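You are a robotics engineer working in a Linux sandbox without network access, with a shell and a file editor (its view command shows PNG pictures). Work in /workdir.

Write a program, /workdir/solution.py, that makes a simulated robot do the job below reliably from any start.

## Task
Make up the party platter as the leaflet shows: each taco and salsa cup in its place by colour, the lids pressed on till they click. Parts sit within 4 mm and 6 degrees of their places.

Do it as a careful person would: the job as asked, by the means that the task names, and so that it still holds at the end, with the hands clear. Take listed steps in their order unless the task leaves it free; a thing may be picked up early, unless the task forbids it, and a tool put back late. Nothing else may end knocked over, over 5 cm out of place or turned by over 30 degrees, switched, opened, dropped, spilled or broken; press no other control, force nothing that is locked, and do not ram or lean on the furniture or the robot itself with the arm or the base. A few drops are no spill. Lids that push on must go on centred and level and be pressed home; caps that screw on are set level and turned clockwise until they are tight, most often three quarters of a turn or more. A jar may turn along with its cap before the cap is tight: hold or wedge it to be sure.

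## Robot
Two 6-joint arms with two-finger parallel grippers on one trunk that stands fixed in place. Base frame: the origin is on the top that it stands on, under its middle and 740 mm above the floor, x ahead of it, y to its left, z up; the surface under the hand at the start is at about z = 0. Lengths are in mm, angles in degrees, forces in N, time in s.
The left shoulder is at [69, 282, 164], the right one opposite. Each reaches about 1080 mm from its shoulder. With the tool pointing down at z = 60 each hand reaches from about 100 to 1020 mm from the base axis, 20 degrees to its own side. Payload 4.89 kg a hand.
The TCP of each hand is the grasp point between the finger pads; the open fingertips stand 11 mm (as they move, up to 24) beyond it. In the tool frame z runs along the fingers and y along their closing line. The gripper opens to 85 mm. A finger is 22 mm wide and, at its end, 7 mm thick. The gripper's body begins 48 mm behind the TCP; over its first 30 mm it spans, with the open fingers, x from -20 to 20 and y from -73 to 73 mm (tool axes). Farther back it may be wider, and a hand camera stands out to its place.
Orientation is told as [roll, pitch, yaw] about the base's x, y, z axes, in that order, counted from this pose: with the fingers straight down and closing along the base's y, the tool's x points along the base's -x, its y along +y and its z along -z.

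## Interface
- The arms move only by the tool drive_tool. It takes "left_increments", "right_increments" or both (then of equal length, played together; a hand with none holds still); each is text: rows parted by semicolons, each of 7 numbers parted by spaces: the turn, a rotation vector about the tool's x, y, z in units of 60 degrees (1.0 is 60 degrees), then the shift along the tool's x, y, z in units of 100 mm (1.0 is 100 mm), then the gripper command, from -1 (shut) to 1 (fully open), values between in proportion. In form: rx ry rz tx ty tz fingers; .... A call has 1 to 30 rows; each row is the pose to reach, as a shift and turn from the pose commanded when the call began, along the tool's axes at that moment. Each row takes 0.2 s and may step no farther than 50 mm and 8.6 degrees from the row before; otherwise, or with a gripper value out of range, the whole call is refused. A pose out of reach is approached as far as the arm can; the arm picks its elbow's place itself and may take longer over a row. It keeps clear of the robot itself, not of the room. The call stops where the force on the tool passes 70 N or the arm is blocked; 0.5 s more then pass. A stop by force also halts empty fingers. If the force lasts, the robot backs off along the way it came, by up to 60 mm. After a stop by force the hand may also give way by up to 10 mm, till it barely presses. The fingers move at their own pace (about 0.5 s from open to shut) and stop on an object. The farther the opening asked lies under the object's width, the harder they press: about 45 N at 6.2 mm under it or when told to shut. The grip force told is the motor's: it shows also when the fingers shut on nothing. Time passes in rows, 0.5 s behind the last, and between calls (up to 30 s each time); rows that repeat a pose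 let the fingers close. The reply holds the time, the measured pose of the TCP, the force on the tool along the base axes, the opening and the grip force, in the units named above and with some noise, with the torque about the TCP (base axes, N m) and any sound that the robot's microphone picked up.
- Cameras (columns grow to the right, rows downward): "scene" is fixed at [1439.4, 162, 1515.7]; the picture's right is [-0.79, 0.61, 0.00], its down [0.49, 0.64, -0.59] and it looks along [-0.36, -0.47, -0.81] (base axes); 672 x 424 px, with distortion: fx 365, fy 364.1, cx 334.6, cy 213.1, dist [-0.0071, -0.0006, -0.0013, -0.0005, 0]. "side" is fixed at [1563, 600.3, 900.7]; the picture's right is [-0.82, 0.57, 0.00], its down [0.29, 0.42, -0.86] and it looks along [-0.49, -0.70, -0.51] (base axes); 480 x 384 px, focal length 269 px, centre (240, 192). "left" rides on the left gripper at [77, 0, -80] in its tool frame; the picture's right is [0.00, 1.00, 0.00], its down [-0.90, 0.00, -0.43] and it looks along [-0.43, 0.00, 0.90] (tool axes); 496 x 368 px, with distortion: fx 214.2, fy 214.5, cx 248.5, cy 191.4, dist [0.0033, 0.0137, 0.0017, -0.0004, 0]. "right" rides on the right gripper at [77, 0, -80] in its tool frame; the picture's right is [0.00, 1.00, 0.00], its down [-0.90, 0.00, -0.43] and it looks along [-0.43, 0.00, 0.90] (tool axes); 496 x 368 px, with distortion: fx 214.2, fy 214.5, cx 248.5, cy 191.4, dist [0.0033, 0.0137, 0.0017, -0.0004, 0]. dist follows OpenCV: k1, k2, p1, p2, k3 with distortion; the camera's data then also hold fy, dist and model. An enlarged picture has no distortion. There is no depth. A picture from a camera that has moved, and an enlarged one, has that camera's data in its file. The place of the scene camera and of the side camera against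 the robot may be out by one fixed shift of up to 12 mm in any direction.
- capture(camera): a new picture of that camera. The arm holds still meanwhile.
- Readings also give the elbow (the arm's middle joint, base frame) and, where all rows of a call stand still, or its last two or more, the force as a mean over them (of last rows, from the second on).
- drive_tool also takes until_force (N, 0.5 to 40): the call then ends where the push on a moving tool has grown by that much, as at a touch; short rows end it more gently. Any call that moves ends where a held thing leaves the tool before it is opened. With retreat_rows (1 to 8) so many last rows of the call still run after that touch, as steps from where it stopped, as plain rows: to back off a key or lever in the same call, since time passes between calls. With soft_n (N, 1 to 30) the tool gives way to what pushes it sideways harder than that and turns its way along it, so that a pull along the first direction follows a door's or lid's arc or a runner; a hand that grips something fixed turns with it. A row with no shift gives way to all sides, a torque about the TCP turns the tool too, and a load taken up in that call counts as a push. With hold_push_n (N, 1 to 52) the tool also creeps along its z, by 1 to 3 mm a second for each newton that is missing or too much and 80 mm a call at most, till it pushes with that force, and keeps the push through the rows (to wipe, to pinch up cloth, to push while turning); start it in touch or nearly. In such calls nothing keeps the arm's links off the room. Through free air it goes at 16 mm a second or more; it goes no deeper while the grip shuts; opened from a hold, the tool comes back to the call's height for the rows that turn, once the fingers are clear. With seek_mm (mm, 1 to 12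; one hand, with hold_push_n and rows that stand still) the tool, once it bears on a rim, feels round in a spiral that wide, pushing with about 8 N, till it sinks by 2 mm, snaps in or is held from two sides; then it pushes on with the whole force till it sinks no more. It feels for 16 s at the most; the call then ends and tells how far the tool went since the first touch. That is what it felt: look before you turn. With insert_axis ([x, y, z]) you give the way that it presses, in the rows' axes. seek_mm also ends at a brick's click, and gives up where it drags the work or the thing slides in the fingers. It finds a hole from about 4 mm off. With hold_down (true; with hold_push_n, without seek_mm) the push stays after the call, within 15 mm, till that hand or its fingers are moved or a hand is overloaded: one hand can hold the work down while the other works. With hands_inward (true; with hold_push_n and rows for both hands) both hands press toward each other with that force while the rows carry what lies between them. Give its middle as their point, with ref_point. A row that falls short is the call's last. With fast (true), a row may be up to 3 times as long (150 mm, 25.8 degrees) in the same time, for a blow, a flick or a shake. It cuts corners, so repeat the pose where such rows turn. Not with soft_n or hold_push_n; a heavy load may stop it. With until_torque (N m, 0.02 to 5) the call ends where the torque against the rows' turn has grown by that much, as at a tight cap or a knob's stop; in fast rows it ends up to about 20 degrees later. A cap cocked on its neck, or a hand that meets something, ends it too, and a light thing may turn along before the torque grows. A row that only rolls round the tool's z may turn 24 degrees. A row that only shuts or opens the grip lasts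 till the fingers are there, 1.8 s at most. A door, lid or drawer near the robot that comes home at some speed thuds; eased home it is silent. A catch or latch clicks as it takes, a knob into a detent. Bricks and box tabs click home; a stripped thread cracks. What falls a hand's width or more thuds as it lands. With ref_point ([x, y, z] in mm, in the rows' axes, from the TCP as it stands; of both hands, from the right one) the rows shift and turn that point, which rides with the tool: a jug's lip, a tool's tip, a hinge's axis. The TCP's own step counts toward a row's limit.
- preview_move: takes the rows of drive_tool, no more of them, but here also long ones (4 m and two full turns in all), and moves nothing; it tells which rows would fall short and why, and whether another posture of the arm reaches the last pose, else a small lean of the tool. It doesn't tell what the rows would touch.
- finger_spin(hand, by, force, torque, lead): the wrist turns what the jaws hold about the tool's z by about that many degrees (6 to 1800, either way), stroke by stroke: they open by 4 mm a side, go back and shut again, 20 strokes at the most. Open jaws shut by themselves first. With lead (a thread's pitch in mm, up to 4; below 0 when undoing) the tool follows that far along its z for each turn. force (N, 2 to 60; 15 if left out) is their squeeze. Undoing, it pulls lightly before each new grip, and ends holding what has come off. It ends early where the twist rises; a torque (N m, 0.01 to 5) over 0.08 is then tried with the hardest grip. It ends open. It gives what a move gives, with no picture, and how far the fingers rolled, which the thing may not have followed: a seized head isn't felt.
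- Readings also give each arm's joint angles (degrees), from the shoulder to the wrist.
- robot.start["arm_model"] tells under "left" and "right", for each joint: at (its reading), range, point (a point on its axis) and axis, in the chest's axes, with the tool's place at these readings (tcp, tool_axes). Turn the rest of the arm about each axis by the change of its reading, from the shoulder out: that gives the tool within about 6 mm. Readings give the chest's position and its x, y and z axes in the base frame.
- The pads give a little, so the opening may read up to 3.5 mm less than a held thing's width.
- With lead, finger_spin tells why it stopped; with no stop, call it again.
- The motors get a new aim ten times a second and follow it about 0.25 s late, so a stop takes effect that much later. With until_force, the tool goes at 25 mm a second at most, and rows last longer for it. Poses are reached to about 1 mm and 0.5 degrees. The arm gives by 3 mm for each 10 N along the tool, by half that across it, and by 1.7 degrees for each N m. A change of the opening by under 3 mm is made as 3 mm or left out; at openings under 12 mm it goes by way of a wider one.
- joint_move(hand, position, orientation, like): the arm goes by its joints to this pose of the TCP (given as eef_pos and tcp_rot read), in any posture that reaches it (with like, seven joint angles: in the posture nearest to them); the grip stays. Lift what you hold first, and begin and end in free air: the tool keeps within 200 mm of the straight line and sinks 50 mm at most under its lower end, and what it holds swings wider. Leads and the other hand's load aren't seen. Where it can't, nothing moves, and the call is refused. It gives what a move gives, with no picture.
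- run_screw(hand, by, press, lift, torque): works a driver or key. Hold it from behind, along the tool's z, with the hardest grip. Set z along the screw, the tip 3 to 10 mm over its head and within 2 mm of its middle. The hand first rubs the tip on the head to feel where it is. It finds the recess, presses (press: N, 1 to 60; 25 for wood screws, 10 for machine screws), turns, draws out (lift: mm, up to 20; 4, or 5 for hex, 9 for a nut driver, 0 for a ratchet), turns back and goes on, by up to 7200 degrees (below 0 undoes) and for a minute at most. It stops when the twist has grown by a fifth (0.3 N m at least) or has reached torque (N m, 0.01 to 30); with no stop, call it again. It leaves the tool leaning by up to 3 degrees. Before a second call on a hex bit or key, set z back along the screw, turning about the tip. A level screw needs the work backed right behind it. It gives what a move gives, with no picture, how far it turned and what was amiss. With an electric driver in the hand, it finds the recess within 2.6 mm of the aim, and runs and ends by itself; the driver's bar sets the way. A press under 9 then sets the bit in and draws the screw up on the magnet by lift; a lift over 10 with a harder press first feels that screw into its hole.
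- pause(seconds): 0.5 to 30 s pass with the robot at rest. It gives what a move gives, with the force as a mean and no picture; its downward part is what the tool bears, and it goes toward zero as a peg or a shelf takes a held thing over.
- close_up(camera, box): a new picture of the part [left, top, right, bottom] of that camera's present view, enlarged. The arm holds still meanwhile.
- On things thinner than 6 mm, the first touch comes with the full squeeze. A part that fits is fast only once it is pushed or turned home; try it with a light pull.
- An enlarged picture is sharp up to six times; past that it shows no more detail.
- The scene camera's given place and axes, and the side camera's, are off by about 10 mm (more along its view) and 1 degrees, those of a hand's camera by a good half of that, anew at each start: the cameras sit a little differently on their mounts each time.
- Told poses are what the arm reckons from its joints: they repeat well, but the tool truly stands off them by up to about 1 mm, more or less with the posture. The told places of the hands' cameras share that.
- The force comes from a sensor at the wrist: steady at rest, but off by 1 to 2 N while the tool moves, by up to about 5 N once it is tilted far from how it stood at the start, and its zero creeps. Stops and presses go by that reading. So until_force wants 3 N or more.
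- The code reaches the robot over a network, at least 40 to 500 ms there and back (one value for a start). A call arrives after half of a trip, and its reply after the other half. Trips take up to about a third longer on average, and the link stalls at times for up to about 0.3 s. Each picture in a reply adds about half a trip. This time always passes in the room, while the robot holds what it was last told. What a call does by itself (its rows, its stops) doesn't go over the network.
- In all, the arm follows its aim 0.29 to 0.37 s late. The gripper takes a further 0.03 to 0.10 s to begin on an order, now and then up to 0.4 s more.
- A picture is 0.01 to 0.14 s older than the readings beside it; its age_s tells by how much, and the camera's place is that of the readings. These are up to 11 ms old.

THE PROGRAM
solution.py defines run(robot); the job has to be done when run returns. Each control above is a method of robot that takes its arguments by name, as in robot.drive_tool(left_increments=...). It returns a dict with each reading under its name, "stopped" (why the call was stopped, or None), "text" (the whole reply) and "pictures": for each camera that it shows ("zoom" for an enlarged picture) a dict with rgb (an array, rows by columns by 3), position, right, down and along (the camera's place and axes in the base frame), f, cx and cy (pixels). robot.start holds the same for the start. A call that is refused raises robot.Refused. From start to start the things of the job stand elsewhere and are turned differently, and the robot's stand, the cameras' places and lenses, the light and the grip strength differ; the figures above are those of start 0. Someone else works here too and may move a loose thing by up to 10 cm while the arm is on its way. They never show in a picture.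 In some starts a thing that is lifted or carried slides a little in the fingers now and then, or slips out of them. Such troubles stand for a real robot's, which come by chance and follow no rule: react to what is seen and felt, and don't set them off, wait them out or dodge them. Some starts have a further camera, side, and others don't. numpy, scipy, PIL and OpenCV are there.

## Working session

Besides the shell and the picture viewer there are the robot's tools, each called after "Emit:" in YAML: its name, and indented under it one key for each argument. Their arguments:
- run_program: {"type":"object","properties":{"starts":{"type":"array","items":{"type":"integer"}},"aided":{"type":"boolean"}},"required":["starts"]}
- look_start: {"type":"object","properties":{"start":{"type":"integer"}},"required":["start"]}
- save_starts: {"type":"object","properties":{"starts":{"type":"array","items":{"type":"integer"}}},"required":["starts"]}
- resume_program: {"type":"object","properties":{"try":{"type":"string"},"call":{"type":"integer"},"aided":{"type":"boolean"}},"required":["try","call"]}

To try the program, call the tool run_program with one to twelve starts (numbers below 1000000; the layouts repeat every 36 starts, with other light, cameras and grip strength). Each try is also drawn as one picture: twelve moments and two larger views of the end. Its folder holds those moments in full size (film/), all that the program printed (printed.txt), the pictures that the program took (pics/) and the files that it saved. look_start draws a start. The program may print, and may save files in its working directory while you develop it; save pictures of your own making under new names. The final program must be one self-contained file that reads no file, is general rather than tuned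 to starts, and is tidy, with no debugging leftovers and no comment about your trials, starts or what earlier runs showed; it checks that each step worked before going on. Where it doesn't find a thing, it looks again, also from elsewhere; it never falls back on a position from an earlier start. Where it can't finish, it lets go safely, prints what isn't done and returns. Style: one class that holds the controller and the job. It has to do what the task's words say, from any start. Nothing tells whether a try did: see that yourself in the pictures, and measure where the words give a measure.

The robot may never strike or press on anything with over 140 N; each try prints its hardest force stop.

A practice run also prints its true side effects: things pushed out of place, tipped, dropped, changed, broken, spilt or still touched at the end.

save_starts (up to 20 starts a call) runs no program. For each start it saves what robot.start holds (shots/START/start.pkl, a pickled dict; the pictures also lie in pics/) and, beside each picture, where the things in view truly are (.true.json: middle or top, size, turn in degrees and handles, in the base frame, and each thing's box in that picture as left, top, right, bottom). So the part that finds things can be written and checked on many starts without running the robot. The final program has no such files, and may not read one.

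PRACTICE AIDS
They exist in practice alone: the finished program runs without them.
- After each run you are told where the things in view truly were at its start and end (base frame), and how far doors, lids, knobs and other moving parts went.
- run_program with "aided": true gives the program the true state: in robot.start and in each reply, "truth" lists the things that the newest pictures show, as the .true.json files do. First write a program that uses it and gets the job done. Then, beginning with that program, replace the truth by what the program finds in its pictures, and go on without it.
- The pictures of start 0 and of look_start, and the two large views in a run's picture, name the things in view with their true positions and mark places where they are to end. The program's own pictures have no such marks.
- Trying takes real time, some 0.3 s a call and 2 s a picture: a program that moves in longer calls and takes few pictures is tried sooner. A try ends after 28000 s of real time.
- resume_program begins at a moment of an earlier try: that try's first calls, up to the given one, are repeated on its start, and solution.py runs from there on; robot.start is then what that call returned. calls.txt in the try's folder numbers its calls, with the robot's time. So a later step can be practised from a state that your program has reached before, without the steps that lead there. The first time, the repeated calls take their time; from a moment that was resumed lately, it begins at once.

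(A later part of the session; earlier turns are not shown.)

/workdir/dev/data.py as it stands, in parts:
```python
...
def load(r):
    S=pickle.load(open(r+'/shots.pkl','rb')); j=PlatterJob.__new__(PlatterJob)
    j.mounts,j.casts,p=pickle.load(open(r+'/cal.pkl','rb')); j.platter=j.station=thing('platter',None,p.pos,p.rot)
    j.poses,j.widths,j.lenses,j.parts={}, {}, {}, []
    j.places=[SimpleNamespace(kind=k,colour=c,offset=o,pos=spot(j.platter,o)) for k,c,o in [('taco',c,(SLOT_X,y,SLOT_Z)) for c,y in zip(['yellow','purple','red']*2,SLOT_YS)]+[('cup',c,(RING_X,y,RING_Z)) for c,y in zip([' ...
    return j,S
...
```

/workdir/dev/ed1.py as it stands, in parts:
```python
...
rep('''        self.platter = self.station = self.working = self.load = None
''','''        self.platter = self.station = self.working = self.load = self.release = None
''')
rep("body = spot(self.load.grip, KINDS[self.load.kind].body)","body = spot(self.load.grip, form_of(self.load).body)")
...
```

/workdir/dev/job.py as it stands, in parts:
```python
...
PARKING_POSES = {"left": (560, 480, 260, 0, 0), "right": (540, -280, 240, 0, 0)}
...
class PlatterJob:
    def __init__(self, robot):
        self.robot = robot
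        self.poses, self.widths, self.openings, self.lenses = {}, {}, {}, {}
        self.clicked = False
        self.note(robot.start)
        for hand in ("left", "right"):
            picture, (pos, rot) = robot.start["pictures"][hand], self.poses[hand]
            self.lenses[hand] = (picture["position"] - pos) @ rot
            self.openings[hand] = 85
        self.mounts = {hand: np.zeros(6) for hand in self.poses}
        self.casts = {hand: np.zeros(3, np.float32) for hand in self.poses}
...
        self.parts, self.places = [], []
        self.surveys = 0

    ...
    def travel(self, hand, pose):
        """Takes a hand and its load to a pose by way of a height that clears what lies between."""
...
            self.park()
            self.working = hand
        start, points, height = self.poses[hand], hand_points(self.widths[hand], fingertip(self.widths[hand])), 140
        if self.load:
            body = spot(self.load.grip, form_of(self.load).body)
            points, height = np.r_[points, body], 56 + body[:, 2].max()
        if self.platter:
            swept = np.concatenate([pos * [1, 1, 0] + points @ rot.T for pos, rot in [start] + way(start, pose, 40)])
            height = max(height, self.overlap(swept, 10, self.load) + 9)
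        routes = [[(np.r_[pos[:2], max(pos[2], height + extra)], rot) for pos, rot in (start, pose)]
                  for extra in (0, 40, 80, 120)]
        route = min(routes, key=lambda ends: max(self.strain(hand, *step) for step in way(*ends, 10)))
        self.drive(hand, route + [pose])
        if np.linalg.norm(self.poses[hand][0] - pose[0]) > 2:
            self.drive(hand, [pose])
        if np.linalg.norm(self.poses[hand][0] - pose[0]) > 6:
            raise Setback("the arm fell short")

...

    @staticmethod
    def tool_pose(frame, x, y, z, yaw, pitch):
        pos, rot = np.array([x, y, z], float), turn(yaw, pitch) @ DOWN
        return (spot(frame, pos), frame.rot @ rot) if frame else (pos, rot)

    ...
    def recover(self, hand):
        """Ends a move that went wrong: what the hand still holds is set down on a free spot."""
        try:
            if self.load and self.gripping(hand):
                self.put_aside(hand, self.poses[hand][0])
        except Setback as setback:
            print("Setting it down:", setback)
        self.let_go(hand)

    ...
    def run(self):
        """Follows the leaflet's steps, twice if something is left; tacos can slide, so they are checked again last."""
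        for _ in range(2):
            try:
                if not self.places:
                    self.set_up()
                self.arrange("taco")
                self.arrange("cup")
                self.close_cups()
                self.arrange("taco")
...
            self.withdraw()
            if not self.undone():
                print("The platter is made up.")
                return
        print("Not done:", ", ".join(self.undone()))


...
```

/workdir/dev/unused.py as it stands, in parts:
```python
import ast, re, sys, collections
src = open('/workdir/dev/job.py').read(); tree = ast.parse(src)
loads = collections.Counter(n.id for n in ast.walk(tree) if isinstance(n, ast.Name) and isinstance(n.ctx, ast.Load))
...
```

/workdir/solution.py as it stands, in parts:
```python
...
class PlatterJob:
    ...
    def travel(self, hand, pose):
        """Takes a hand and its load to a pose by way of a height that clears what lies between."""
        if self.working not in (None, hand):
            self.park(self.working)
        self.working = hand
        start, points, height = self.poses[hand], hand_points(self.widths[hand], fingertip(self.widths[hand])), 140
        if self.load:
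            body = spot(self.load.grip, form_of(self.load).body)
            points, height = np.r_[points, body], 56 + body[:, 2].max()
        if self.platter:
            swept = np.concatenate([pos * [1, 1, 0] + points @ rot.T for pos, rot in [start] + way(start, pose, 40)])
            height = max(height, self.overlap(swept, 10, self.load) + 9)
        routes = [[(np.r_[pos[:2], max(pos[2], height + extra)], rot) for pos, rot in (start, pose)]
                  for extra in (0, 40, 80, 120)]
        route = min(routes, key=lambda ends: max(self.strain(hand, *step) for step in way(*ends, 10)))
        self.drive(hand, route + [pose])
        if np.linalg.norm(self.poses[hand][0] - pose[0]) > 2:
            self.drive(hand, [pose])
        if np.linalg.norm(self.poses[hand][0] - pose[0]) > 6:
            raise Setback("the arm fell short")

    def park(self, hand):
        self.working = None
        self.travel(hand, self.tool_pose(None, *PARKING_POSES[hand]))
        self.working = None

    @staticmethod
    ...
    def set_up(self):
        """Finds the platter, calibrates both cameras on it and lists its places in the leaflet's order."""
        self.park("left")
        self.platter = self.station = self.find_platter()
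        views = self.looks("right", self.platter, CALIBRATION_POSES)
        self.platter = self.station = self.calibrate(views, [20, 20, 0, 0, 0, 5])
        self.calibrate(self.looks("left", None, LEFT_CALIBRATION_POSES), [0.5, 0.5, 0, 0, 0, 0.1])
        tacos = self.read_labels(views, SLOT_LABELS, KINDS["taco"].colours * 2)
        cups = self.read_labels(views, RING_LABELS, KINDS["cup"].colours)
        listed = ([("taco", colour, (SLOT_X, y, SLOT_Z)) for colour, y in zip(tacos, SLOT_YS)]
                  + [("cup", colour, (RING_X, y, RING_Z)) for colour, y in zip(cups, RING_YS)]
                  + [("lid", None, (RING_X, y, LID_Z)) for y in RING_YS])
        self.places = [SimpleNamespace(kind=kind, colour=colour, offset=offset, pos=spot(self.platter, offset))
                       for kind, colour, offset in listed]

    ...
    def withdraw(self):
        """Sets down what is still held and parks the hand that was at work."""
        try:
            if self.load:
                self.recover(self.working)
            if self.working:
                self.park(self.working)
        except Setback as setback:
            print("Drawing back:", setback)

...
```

Emit:
run_program:
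  starts: [109,117,116,131]
  aided: true

```text
start 109: the program crashed; ended at 1014 s after 603 calls; force stops 0; side effects: none; picture: runs/037_start109/film.png
truly, at the start (base frame, mm): party platter middle [498.0, -54.0, 37.0], turned 88.0 degrees; yellow taco middle [401.0, -355.0, 43.0], turned 178.0 degrees; purple taco middle [544.0, 250.0, 43.0], turned 178.0 degrees; red taco middle [424.0, 254.0, 43.0], turned 178.0 degrees; yellow taco middle [521.0, -360.0, 43.0], turned 178.0 degrees; purple taco middle [461.0, -357.0, 43.0], turned 178.0 degrees; red taco middle [484.0, 252.0, 43.0], turned 178.0 degrees; red salsa cup middle [596.0, -376.0, 29.0], turned -16.0 degrees; green salsa cup middle [664.0, -123.0, 29.0], turned 58.0 degrees; white salsa cup middle [662.0, -237.0, 29.0], turned 26.0 degrees; cup lid middle [677.0, 33.0, 18.0], turned 144.0 degrees; cup lid middle [667.0, 185.0, 18.0], turned 88.0 degrees; cup lid middle [667.0, 301.0, 18.0], turned 149.0 degrees; taco rail middle [484.0, 252.0, 34.0], turned 178.0 degrees; taco rail middle [461.0, -357.0, 34.0], turned 178.0 degrees; green prep board middle [438.0, -51.0, 6.0], turned 88.0 degrees
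truly, at the end (base frame, mm): party platter middle [498.0, -53.0, 37.0], turned 88.0 degrees; yellow taco middle [449.0, -202.0, 50.0], turned 88.0 degrees; purple taco middle [546.0, 166.0, 47.0], turned 130.0 degrees; red taco middle [461.0, 98.0, 50.0], turned 88.0 degrees; yellow taco middle [456.0, -23.0, 50.0], turned 88.0 degrees; purple taco middle [450.0, -141.0, 50.0], turned 88.0 degrees; red taco middle [454.0, -83.0, 50.0], turned 87.0 degrees; red salsa cup middle [559.0, -155.0, 36.0], turned 4.0 degrees; green salsa cup middle [562.0, -57.0, 36.0], turned 56.0 degrees; white salsa cup middle [567.0, 45.0, 36.0], turned 24.0 degrees; cup lid middle [559.0, -155.0, 53.0], turned 123.0 degrees; cup lid middle [562.0, -57.0, 53.0], turned 129.0 degrees; cup lid middle [567.0, 45.0, 53.0], turned -171.0 degrees; taco rail middle [461.0, -357.0, 34.0], turned 178.0 degrees; loose red shirt middle [378.0, 497.0, 44.0], its own corners (two of the hem, then the upper outer ends) [[473.0, 506.0, 5.0], [368.0, 478.0, 2.0], [459.0, 626.0, 12.0], [448.0, 437.0, 1.0]], the middle of its top edge [267.0, 530.0, 5.0], 12% lying open; taco rail middle [484.0, 252.0, 34.0], turned 178.0 degrees
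2 grip right yaw 81 lean 75 cost 47 w 50.7 f 16.8 [-30.4  -0.   20.1]
324 survey 7 missing [[], [], []]
385 DROPPED lid [120  -3  81]
Moving the lid: it slipped out of the fingers
396 grip right yaw -29 lean -15 cost 31 w 57.6 f 18.0 [ 2.4 -0.  19.4]
Moving the purple taco: neither hand can get at it
Moving the purple taco: neither hand can get at it
Moving the purple taco: neither hand can get at it
526 survey 8 missing [['purple'], [], []]
545 survey 9 missing [['purple'], [], []]
563 survey 10 missing [[], [], []]
Moving the purple taco: neither hand can get at it
565   locate taco purple False [ 55 244  51] d0.0 s0.64 T96 err[-0.7 -0.3  1. ] T96/96 y-74
Moving the purple taco: neither hand can get at it
Moving the purple taco: neither hand can get at it
588 survey 11 missing [[], [], []]
Moving the purple taco: neither hand can get at it
Moving the purple taco: neither hand can get at it
Moving the purple taco: neither hand can get at it
Moving the purple taco: neither hand can get at it
Moving the purple taco: neither hand can get at it
t 1013.7 calls 603
Traceback (most recent call last):
  File "solution.py", line 1009, in bring
    plan = self.pick_up(part)
  File "solution.py", line 1187, in pick_up
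    p = super().pick_up(part); h = p.hand
  File "solution.py", line 899, in pick_up
    plan, stage = self.plan_grip(part), "high"
                  ~~~~~~~~~~~~~~^^^^^^
  File "solution.py", line 425, in plan_grip
    raise Setback("neither hand can get at it")
<run_path>.Setback: neither hand can get at it

During handling of the above exception, another exception occurred:

Traceback (most recent call last):
  File "solution.py", line 1215, in run
    try: j.run()
         ~~~~~^^
  File "solution.py", line 1135, in run
    self.arrange("taco")
    ~~~~~~~~~~~~^^^^^^^^
  File "solution.py", line 1101, in arrange
    self.fill(place)
    ~~~~~~~~~^^^^^^^
  File "solution.py", line 1067, in fill
    seen = self.bring(part, place)
  File "solution.py", line 1017, in bring
    self.recover(self.working)
    ~~~~~~~~~~~~^^^^^^^^^^^^^^
  File "solution.py", line 1001, in recover
    self.let_go(hand)
    ~~~~~~~~~~~^^^^^^
  File "solution.py", line 990, in let_go
    pos, rot = self.poses[hand]
               ~~~~~~~~~~^^^^^^
KeyError: None

start 117: the program ran to its end; ended at 1028 s after 588 calls; force stops 0; side effects: none; picture: runs/037_start117/film.png
truly, at the start (base frame, mm): party platter middle [497.0, -69.0, 37.0], turned 90.0 degrees; yellow taco middle [411.0, -374.0, 43.0], turned 180.0 degrees; purple taco middle [533.0, 236.0, 43.0], turned 180.0 degrees; red taco middle [413.0, 236.0, 43.0], turned 180.0 degrees; yellow taco middle [531.0, -374.0, 43.0], turned 180.0 degrees; purple taco middle [471.0, -374.0, 43.0], turned 180.0 degrees; red taco middle [473.0, 236.0, 43.0], turned 180.0 degrees; red salsa cup middle [704.0, -410.0, 29.0], turned -146.0 degrees; green salsa cup middle [675.0, -136.0, 29.0], turned -105.0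 degrees; white salsa cup middle [683.0, -323.0, 29.0], turned -1.0 degrees; cup lid middle [667.0, -18.0, 18.0], turned 64.0 degrees; cup lid middle [698.0, 131.0, 18.0], turned -81.0 degrees; cup lid middle [621.0, 254.0, 18.0], turned 5.0 degrees; taco rail middle [473.0, 236.0, 34.0], turned 180.0 degrees; loose red shirt middle [378.0, 497.0, 44.0], its own corners (two of the hem, then the upper outer ends) [[473.0, 506.0, 5.0], [368.0, 478.0, 2.0], [459.0, 626.0, 12.0], [448.0, 437.0, 1.0]], the middle of its top edge [267.0, 530.0, 5.0], 12% lying open; taco rail middle [471.0, -374.0, 34.0], turned 180.0 degrees
truly, at the end (base frame, mm): party platter middle [497.0, -69.0, 37.0], turned 90.0 degrees; yellow taco middle [454.0, -219.0, 50.0], turned 90.0 degrees; purple taco middle [454.0, 20.0, 50.0], turned 90.0 degrees; red taco middle [454.0, 82.0, 50.0], turned 90.0 degrees; yellow taco middle [454.0, -39.0, 50.0], turned 90.0 degrees; purple taco middle [453.0, -159.0, 50.0], turned 90.0 degrees; red taco middle [454.0, -100.0, 50.0], turned 90.0 degrees; red salsa cup middle [562.0, -169.0, 36.0], turned -147.0 degrees; green salsa cup middle [562.0, -69.0, 36.0], turned -105.0 degrees; white salsa cup middle [563.0, 30.0, 36.0], turned -1.0 degrees; cup lid middle [562.0, -169.0, 53.0], turned 64.0 degrees; cup lid middle [562.0, -69.0, 53.0], turned -35.0 degrees; cup lid middle [610.0, 39.0, 37.0], turned 51.0 degrees; taco rail middle [471.0, -374.0, 34.0], turned 180.0 degrees; loose red shirt middle [378.0, 497.0, 44.0], its own corners (two of the hem, then the upper outer ends) [[473.0, 506.0, 5.0], [368.0, 478.0, 2.0], [459.0, 626.0, 12.0], [448.0, 437.0, 1.0]], the middle of its top edge [267.0, 530.0, 5.0], 12% lying open; green prep board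 middle [437.0, -69.0, 6.0], turned 90.0 degrees
 the red taco: it slipped out of the fingers
Moving the red taco: neither hand can get at it
Moving the red taco: neither hand can get at it
149 survey 2 missing [['red'], [], []]
167 survey 3 missing [[], [], []]
Moving the red taco: neither hand can get at it
169   locate taco red False [-61 209  21] d0.0 s0.43 T79 err[ -2.3  12.  -14.7] T79/20 y-180
Moving the red taco: neither hand can get at it
Moving the red taco: neither hand can get at it
194 survey 4 missing [[], [], []]
197   locate taco red True [-65 215  15] d12.5 s0.81 T21 err[-1.3  0.1  1.2] T21/20 y0
205 grip right yaw 15 lean 0 cost 186 w 38.0 f 8.8 [  0.4 -12.6  71.7]
243 DROPPED red cup [ 106 -172   98]
Moving the red cup: it slipped out of the fingers
364   locate lid None True [144 264  12] d63.3 s0.64 T0 err[-0.6  0.8  0.5] T0/0
389 DROPPED lid [ 97 112  82]
Moving the lid: it slipped out of the fingers
392   locate lid None False [ 96 112  18] d0.0 s0.73 T0 err[-16.4   3.3 -12.1] T0/48
394   locate lid None False [ 96 112  18] d0.0 s0.73 T0 err[-16.4   3.3 -12.1] T0/48
396   locate lid None False [ 96 112  18] d0.0 s0.73 T0 err[-16.4   3.3 -12.1] T0/48
398   locate lid None False [ 96 112  18] d0.0 s0.73 T0 err[-16.4   3.3 -12.1] T0/48
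416 survey 5 missing [[], [], [None]]
434 survey 6 missing [[], [], [None]]
451 survey 7 missing [[], [], []]
Moving the lid: neither hand can get at it
472 survey 8 missing [[], [], []]
Moving the lid: neither hand can get at it
474   locate lid None False [63 29 18] d0.0 s0.47 T0 err[ -1.7  29.1 -28.1] T0/0
476   locate lid None False [63 29 18] d0.0 s0.47 T0 err[ -1.7  29.1 -28.1] T0/0
478   locate lid None False [63 29 18] d0.0 s0.47 T0 err[ -1.7  29.1 -28.1] T0/0
480   locate lid None False [63 29 18] d0.0 s0.47 T0 err[ -1.7  29.1 -28.1] T0/0
517 survey 9 missing [[], [], [None]]
536 survey 10 missing [[], [], []]
Moving the lid: neither hand can get at it
538   locate lid None False [ 255 -295   13] d0.0 s0.41 T21 err[ 191.  -196.   -34.1] T21/0
540   locate lid None False [ 255 -295   13] d0.0 s0.41 T21 err[ 191.  -196.   -34.1] T21/0
542   locate lid None False [ 255 -295   13] d0.0 s0.41 T21 err[ 191.  -196.   -34.1] T21/0
544   locate lid None False [ 255 -295   13] d0.0 s0.41 T21 err[ 191.  -196.   -34.1] T21/0
560 survey 11 missing [[], [], []]
Moving the lid: neither hand can get at it
562   locate lid None False [480  95   0] d0.0 s0.42 T0 err[367.  -14.5 -30.5] T0/48
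581 survey 12 missing [[], [], [None]]
Not done: lid
t 1027.9 calls 588

start 116: the program ran to its end; ended at 740 s after 401 calls; force stops 0; side effects: none; picture: runs/037_start116/film.png
truly, at the start (base frame, mm): party platter middle [500.0, -70.0, 37.0], turned 90.0 degrees; yellow taco middle [357.0, -368.0, 41.0], turned -175.0 degrees; purple taco middle [535.0, 235.0, 43.0], turned 180.0 degrees; red taco middle [415.0, 235.0, 43.0], turned 180.0 degrees; yellow taco middle [535.0, -375.0, 43.0], turned 180.0 degrees; purple taco middle [475.0, -375.0, 43.0], turned 180.0 degrees; red taco middle [475.0, 235.0, 43.0], turned 180.0 degrees; red salsa cup middle [689.0, -324.0, 29.0], turned -127.0 degrees; green salsa cup middle [675.0, -121.0, 29.0], turned 0.0 degrees; white salsa cup middle [679.0, -205.0, 29.0], turned 155.0 degrees; cup lid middle [689.0, 35.0, 18.0], turned 24.0 degrees; cup lid middle [637.0, 168.0, 18.0], turned 81.0 degrees; cup lid middle [635.0, 296.0, 18.0], turned -121.0 degrees; taco rail middle [475.0, -375.0, 34.0], turned 180.0 degrees; green prep board middle [440.0, -70.0, 6.0], turned 90.0 degrees; taco rail middle [475.0, 235.0, 34.0], turned 180.0 degrees
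truly, at the end (base frame, mm): party platter middle [500.0, -70.0, 37.0], turned 90.0 degrees; yellow taco middle [457.0, -39.0, 50.0], turned 90.0 degrees; purple taco middle [457.0, 20.0, 50.0], turned 90.0 degrees; red taco middle [457.0, 80.0, 50.0], turned 90.0 degrees; yellow taco middle [456.0, -220.0, 50.0], turned 90.0 degrees; purple taco middle [456.0, -160.0, 50.0], turned 90.0 degrees; red taco middle [457.0, -100.0, 50.0], turned 90.0 degrees; red salsa cup middle [565.0, -171.0, 36.0], turned -122.0 degrees; green salsa cup middle [563.0, -71.0, 36.0], turned 0.0 degrees; white salsa cup middle [565.0, 30.0, 36.0], turned 155.0 degrees; cup lid middle [565.0, -171.0, 53.0], turned 24.0 degrees; cup lid middle [563.0, -71.0, 53.0], turned 95.0 degrees; cup lid middle [565.0, 30.0, 53.0], turned -75.0 degrees; taco rail middle [476.0, -375.0, 34.0], turned 180.0 degrees; loose red shirt middle [378.0, 497.0, 44.0], its own corners (two of the hem, then the upper outer ends) [[473.0, 506.0, 5.0], [368.0, 478.0, 2.0], [459.0, 626.0, 12.0], [448.0, 437.0, 1.0]], the middle of its top edge [267.0, 530.0, 5.0], 12% lying open; green prep board middle [440.0, -70.0, 6.0], turned 90.0 degrees
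39 survey 1 missing [[], [], []]
79 DROPPED red taco [-29 221 143]
Moving the red taco: it slipped out of the fingers
82   locate taco red True [-26 235  49] d12.9 s0.51 T81 err[  3.4  13.5 -20.9] T80/62 y166
Moving the red taco: neither hand can get at it
Moving the red taco: neither hand can get at it
105 survey 2 missing [['red'], [], []]
118   locate taco red False [ -28 -305   14] d0.0 s0.64 T44 err[-25.8  -0.1  -8.2] T44/0 y180
136 survey 3 missing [[], [], []]
!!! parted 145
Moving the red taco: it slipped out of the fingers
148   locate taco red True [ -22 -305   14] d14.8 s0.83 T0 err[ 0.2 -0.2  0.2] T0/0 y-0
219   locate cup red True [ 158 -211   12] d53.0 s0.87 T0 err[ 0.3  0.2 -0.2] T0/0
244 DROPPED green cup [114 -23  97]
Moving the green cup: it slipped out of the fingers
315 DROPPED lid [118 178  74]
Moving the lid: it slipped out of the fingers
328 grip right yaw 29 lean -15 cost 27 w 57.7 f 18.8 [ 1.9  0.  20.6]
The platter is made up.
t 739.4 calls 401

start 131: the program crashed; ended at 817 s after 441 calls; force stops 0; side effects: none; picture: runs/037_start131/film.png
truly, at the start (base frame, mm): party platter middle [499.0, -70.0, 37.0], turned 90.0 degrees; yellow taco middle [414.0, -375.0, 43.0], turned 180.0 degrees; purple taco middle [534.0, 235.0, 43.0], turned 180.0 degrees; red taco middle [414.0, 235.0, 43.0], turned 180.0 degrees; yellow taco middle [534.0, -375.0, 43.0], turned 180.0 degrees; purple taco middle [474.0, -375.0, 43.0], turned 180.0 degrees; red taco middle [474.0, 235.0, 43.0], turned 180.0 degrees; red salsa cup middle [701.0, -343.0, 29.0], turned -161.0 degrees; green salsa cup middle [668.0, -125.0, 29.0], turned 55.0 degrees; white salsa cup middle [675.0, -264.0, 29.0], turned 89.0 degrees; cup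 lid middle [692.0, 47.0, 18.0], turned -121.0 degrees; cup lid middle [635.0, 187.0, 18.0], turned -25.0 degrees; cup lid middle [685.0, 284.0, 18.0], turned 133.0 degrees; taco rail middle [474.0, 235.0, 34.0], turned 180.0 degrees; green prep board middle [439.0, -70.0, 6.0], turned 90.0 degrees; platter leaflet middle [272.0, -70.0, 145.0], turned 90.0 degrees
truly, at the end (base frame, mm): party platter middle [499.0, -70.0, 37.0], turned 90.0 degrees; yellow taco middle [456.0, -219.0, 50.0], turned 90.0 degrees; purple taco middle [455.0, 20.0, 50.0], turned 90.0 degrees; red taco middle [456.0, 81.0, 50.0], turned 90.0 degrees; yellow taco middle [457.0, -40.0, 50.0], turned 90.0 degrees; purple taco middle [463.0, -290.0, 32.0], turned 101.0 degrees; red taco middle [457.0, -100.0, 50.0], turned 90.0 degrees; red salsa cup middle [565.0, -170.0, 36.0], turned -161.0 degrees; green salsa cup middle [564.0, -70.0, 36.0], turned 56.0 degrees; white salsa cup middle [565.0, 29.0, 36.0], turned 88.0 degrees; cup lid middle [565.0, -170.0, 53.0], turned -91.0 degrees; cup lid middle [564.0, -70.0, 53.0], turned -22.0 degrees; cup lid middle [565.0, 29.0, 53.0], turned 176.0 degrees; taco rail middle [474.0, -375.0, 34.0], turned -180.0 degrees; loose red shirt middle [378.0, 497.0, 44.0], its own corners (two of the hem, then the upper outer ends) [[473.0, 507.0, 5.0], [368.0, 478.0, 2.0], [458.0, 627.0, 12.0], [448.0, 438.0, 1.0]], the middle of its top edge [267.0, 530.0, 5.0], 12% lying open; green prep board middle [439.0, -70.0, 6.0], turned 90.0 degrees
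reen cup: it slipped out of the fingers
215 seated False [ 21.6 -11.9  13.3] cup
261 DROPPED lid [128   8  82]
Moving the lid: it slipped out of the fingers
348   locate lid None True [152  54  12] d71.2 s0.76 T0 err[0.8 1.  0.6] T0/0
Moving the purple taco: neither hand can get at it
373   locate taco purple False [ -32 -243   13] d0.0 s0.48 T75 err[  0.1   4.4 -11.4] T74/59 y-177
Moving the purple taco: neither hand can get at it
Moving the purple taco: neither hand can get at it
399 survey 4 missing [[], [], []]
Moving the purple taco: neither hand can get at it
Moving the purple taco: neither hand can get at it
Moving the purple taco: neither hand can get at it
424 survey 5 missing [[], [], []]
Moving the purple taco: neither hand can get at it
426   locate taco purple False [ -31 -244   18] d0.0 s0.53 T63 err[ 0.9  1.5 -0.9] T62/59 y-179
Moving the purple taco: neither hand can get at it
Moving the purple taco: neither hand can get at it
Moving the purple taco: neither hand can get at it
Moving the purple taco: neither hand can get at it
t 816.7 calls 441
Traceback (most recent call last):
  File "solution.py", line 1009, in bring
    plan = self.pick_up(part)
  File "solution.py", line 1187, in pick_up
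    p = super().pick_up(part); h = p.hand
  File "solution.py", line 899, in pick_up
    plan, stage = self.plan_grip(part), "high"
                  ~~~~~~~~~~~~~~^^^^^^
  File "solution.py", line 425, in plan_grip
    raise Setback("neither hand can get at it")
<run_path>.Setback: neither hand can get at it

During handling of the above exception, another exception occurred:

Traceback (most recent call last):
  File "solution.py", line 1215, in run
    try: j.run()
         ~~~~~^^
  File "solution.py", line 1135, in run
    self.arrange("taco")
    ~~~~~~~~~~~~^^^^^^^^
  File "solution.py", line 1101, in arrange
    self.fill(place)
    ~~~~~~~~~^^^^^^^
  File "solution.py", line 1067, in fill
    seen = self.bring(part, place)
  File "solution.py", line 1017, in bring
    self.recover(self.working)
    ~~~~~~~~~~~~^^^^^^^^^^^^^^
  File "solution.py", line 1001, in recover
    self.let_go(hand)
    ~~~~~~~~~~~^^^^^^
  File "solution.py", line 990, in let_go
    pos, rot = self.poses[hand]
               ~~~~~~~~~~^^^^^^
KeyError: None
```

```bash
cd /workdir; python3 - <<'EOF'
p='dev/job.py'; s=open(p).read()
def rep(old,new):
    global s
    assert s.count(old)==1, (s.count(old), old); s=s.replace(old,new)
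rep('''        self.platter = self.station = self.working = self.load = self.release = None
''','''        self.working = "left"  # the hand that has to be parked before the other one moves
        self.platter = self.station = self.load = self.release = None
''')
rep('''        if self.working not in (None, hand):
            self.park(self.working)
        self.working = hand
''','''        if hand != self.working:
            self.park()
            self.working = hand
''')
rep('''    def park(self, hand):
        self.working = None
        self.travel(hand, self.tool_pose(None, *PARKING_POSES[hand]))
        self.working = None
''','''    def park(self):
        self.travel(self.working, self.tool_pose(None, *PARKING_POSES[self.working]))
''')
rep('''        self.park("left")
''','')
rep('''            if self.working:
                self.park(self.working)
''','''            self.park()
''')
rep('''            except Setback as setback:
                print("Interrupted:", setback)
''','''            except Exception as trouble:  # whatever it is, the hand still has to let go and draw back
                print("Interrupted:", repr(trouble))
''')
open(p,'w').write(s)
EOF
grep -n "working\|park(" dev/job.py; python3 dev/unused.py; cp dev/job.py dev/job_v9.py
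python3 - <<'EOF'
import pickle
for run in ('019_start7','031_start76','032_start79','032_start87','036_start133','037_start116'):
    log = pickle.load(open(f'/workdir/runs/{run}/rec.pkl', 'rb'))
    for i,(k,kw,o) in enumerate(log):
        if k=='drive_tool' and 'left the tool' in str(o['stopped']):
            h = 'right' if 'right_increments' in kw else 'left'
            prev=[x[2] for x in log[:i] if h+'_eef_pos' in x[2]][-1]
            print(run, i, prev[h+'_eef_pos'], '->', o[h+'_eef_pos'], o['stopped'][:18], 'of', len(kw[h+'_increments'].split(';')))
EOF
awk '$1>=105 && $1<=150' runs/037_start116/log.txt | grep -v survey | cut -c1-140
```

```text
256:        self.working = "left"  # the hand that has to be parked before the other one moves
318:        if hand != self.working:
319:            self.park()
320:            self.working = hand
337:    def park(self):
338:        self.travel(self.working, self.tool_pose(None, *PARKING_POSES[self.working]))
1015:            self.recover(self.working)
1016:        seen = self.find_again(self.working, part)
1121:                self.recover(self.working)
1122:            self.park()
unused global run
unused function __init__
attributes never read ['floor', 'top']
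long []
019_start7 109 [534.8, 234.4, 81.1] -> [527.2, 214.7, 138.4] stopped in row 5 ( of 17
031_start76 220 [659.2, 196.0, 33.2] -> [666.2, 33.3, 50.1] stopped in row 11  of 11
032_start79 195 [659.4, 90.5, 33.4] -> [651.0, 18.8, 82.1] stopped in row 6 ( of 11
032_start87 179 [652.4, -175.4, 54.7] -> [564.6, -69.4, 83.7] stopped in row 8 ( of 8
036_start133 314 [660.2, 173.6, 33.5] -> [667.4, 66.5, 88.9] stopped in row 9 ( of 11
037_start116 145 [477.0, -374.6, 81.0] -> [475.9, -359.9, 159.7] stopped in row 5 ( of 18
107   locate taco red True [-33 221  61] d0.6 s0.63 T61 err[0.5 0.5 0.2] T60/62 y166
109   locate taco red True [-33 221  62] d0.2 s0.66 T60 err[0.9 0.7 0.9] T60/62 y166
112   locate taco red True [-32 221  62] d0.4 s0.64 T63 err[ 0.3  0.6 -0.3] T63/62 y166
113 grip right yaw 66 lean 0 cost 30 w 56.7 f 11.0 [ -0.1 -28.   14.2]
115   down right [ -28 -305   38] True dz 2.7 True
118   locate taco red False [ -28 -305   14] d0.0 s0.64 T44 err[-25.8  -0.1  -8.2] T44/0 y180
120   locate taco red True [ -23 -305   14] d5.7 s0.83 T0 err[ 0.1 -0.3  0.2] T0/0 y-0
120 seated False [  20.  -275.3   -6.8]
138   locate taco red True [ -22 -305   14] d0.1 s0.85 T0 err[ 0.3 -0.4  0.1] T0/0 y-0
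140   locate taco red True [ -22 -305   14] d0.2 s0.79 T0 err[ 0.2 -0.2 -0.2] T0/0 y-0
143   locate taco red True [ -23 -305   13] d0.1 s0.73 T0 err[ 0.  -0.2 -0.6] T0/0 y-0
144 grip right yaw 90 lean 0 cost -8 w 38.1 f 10.0 [ 0.6 -0.  67.6]
148   locate taco red True [ -22 -305   14] d14.8 s0.83 T0 err[ 0.2 -0.2  0.2] T0/0 y-0
148 seated False [  20.2 -275.1   -6.8]
150   locate taco red True [ -22 -305   14] d0.0 s0.85 T0 err[ 0.3 -0.2  0.1] T0/0 y-0
```

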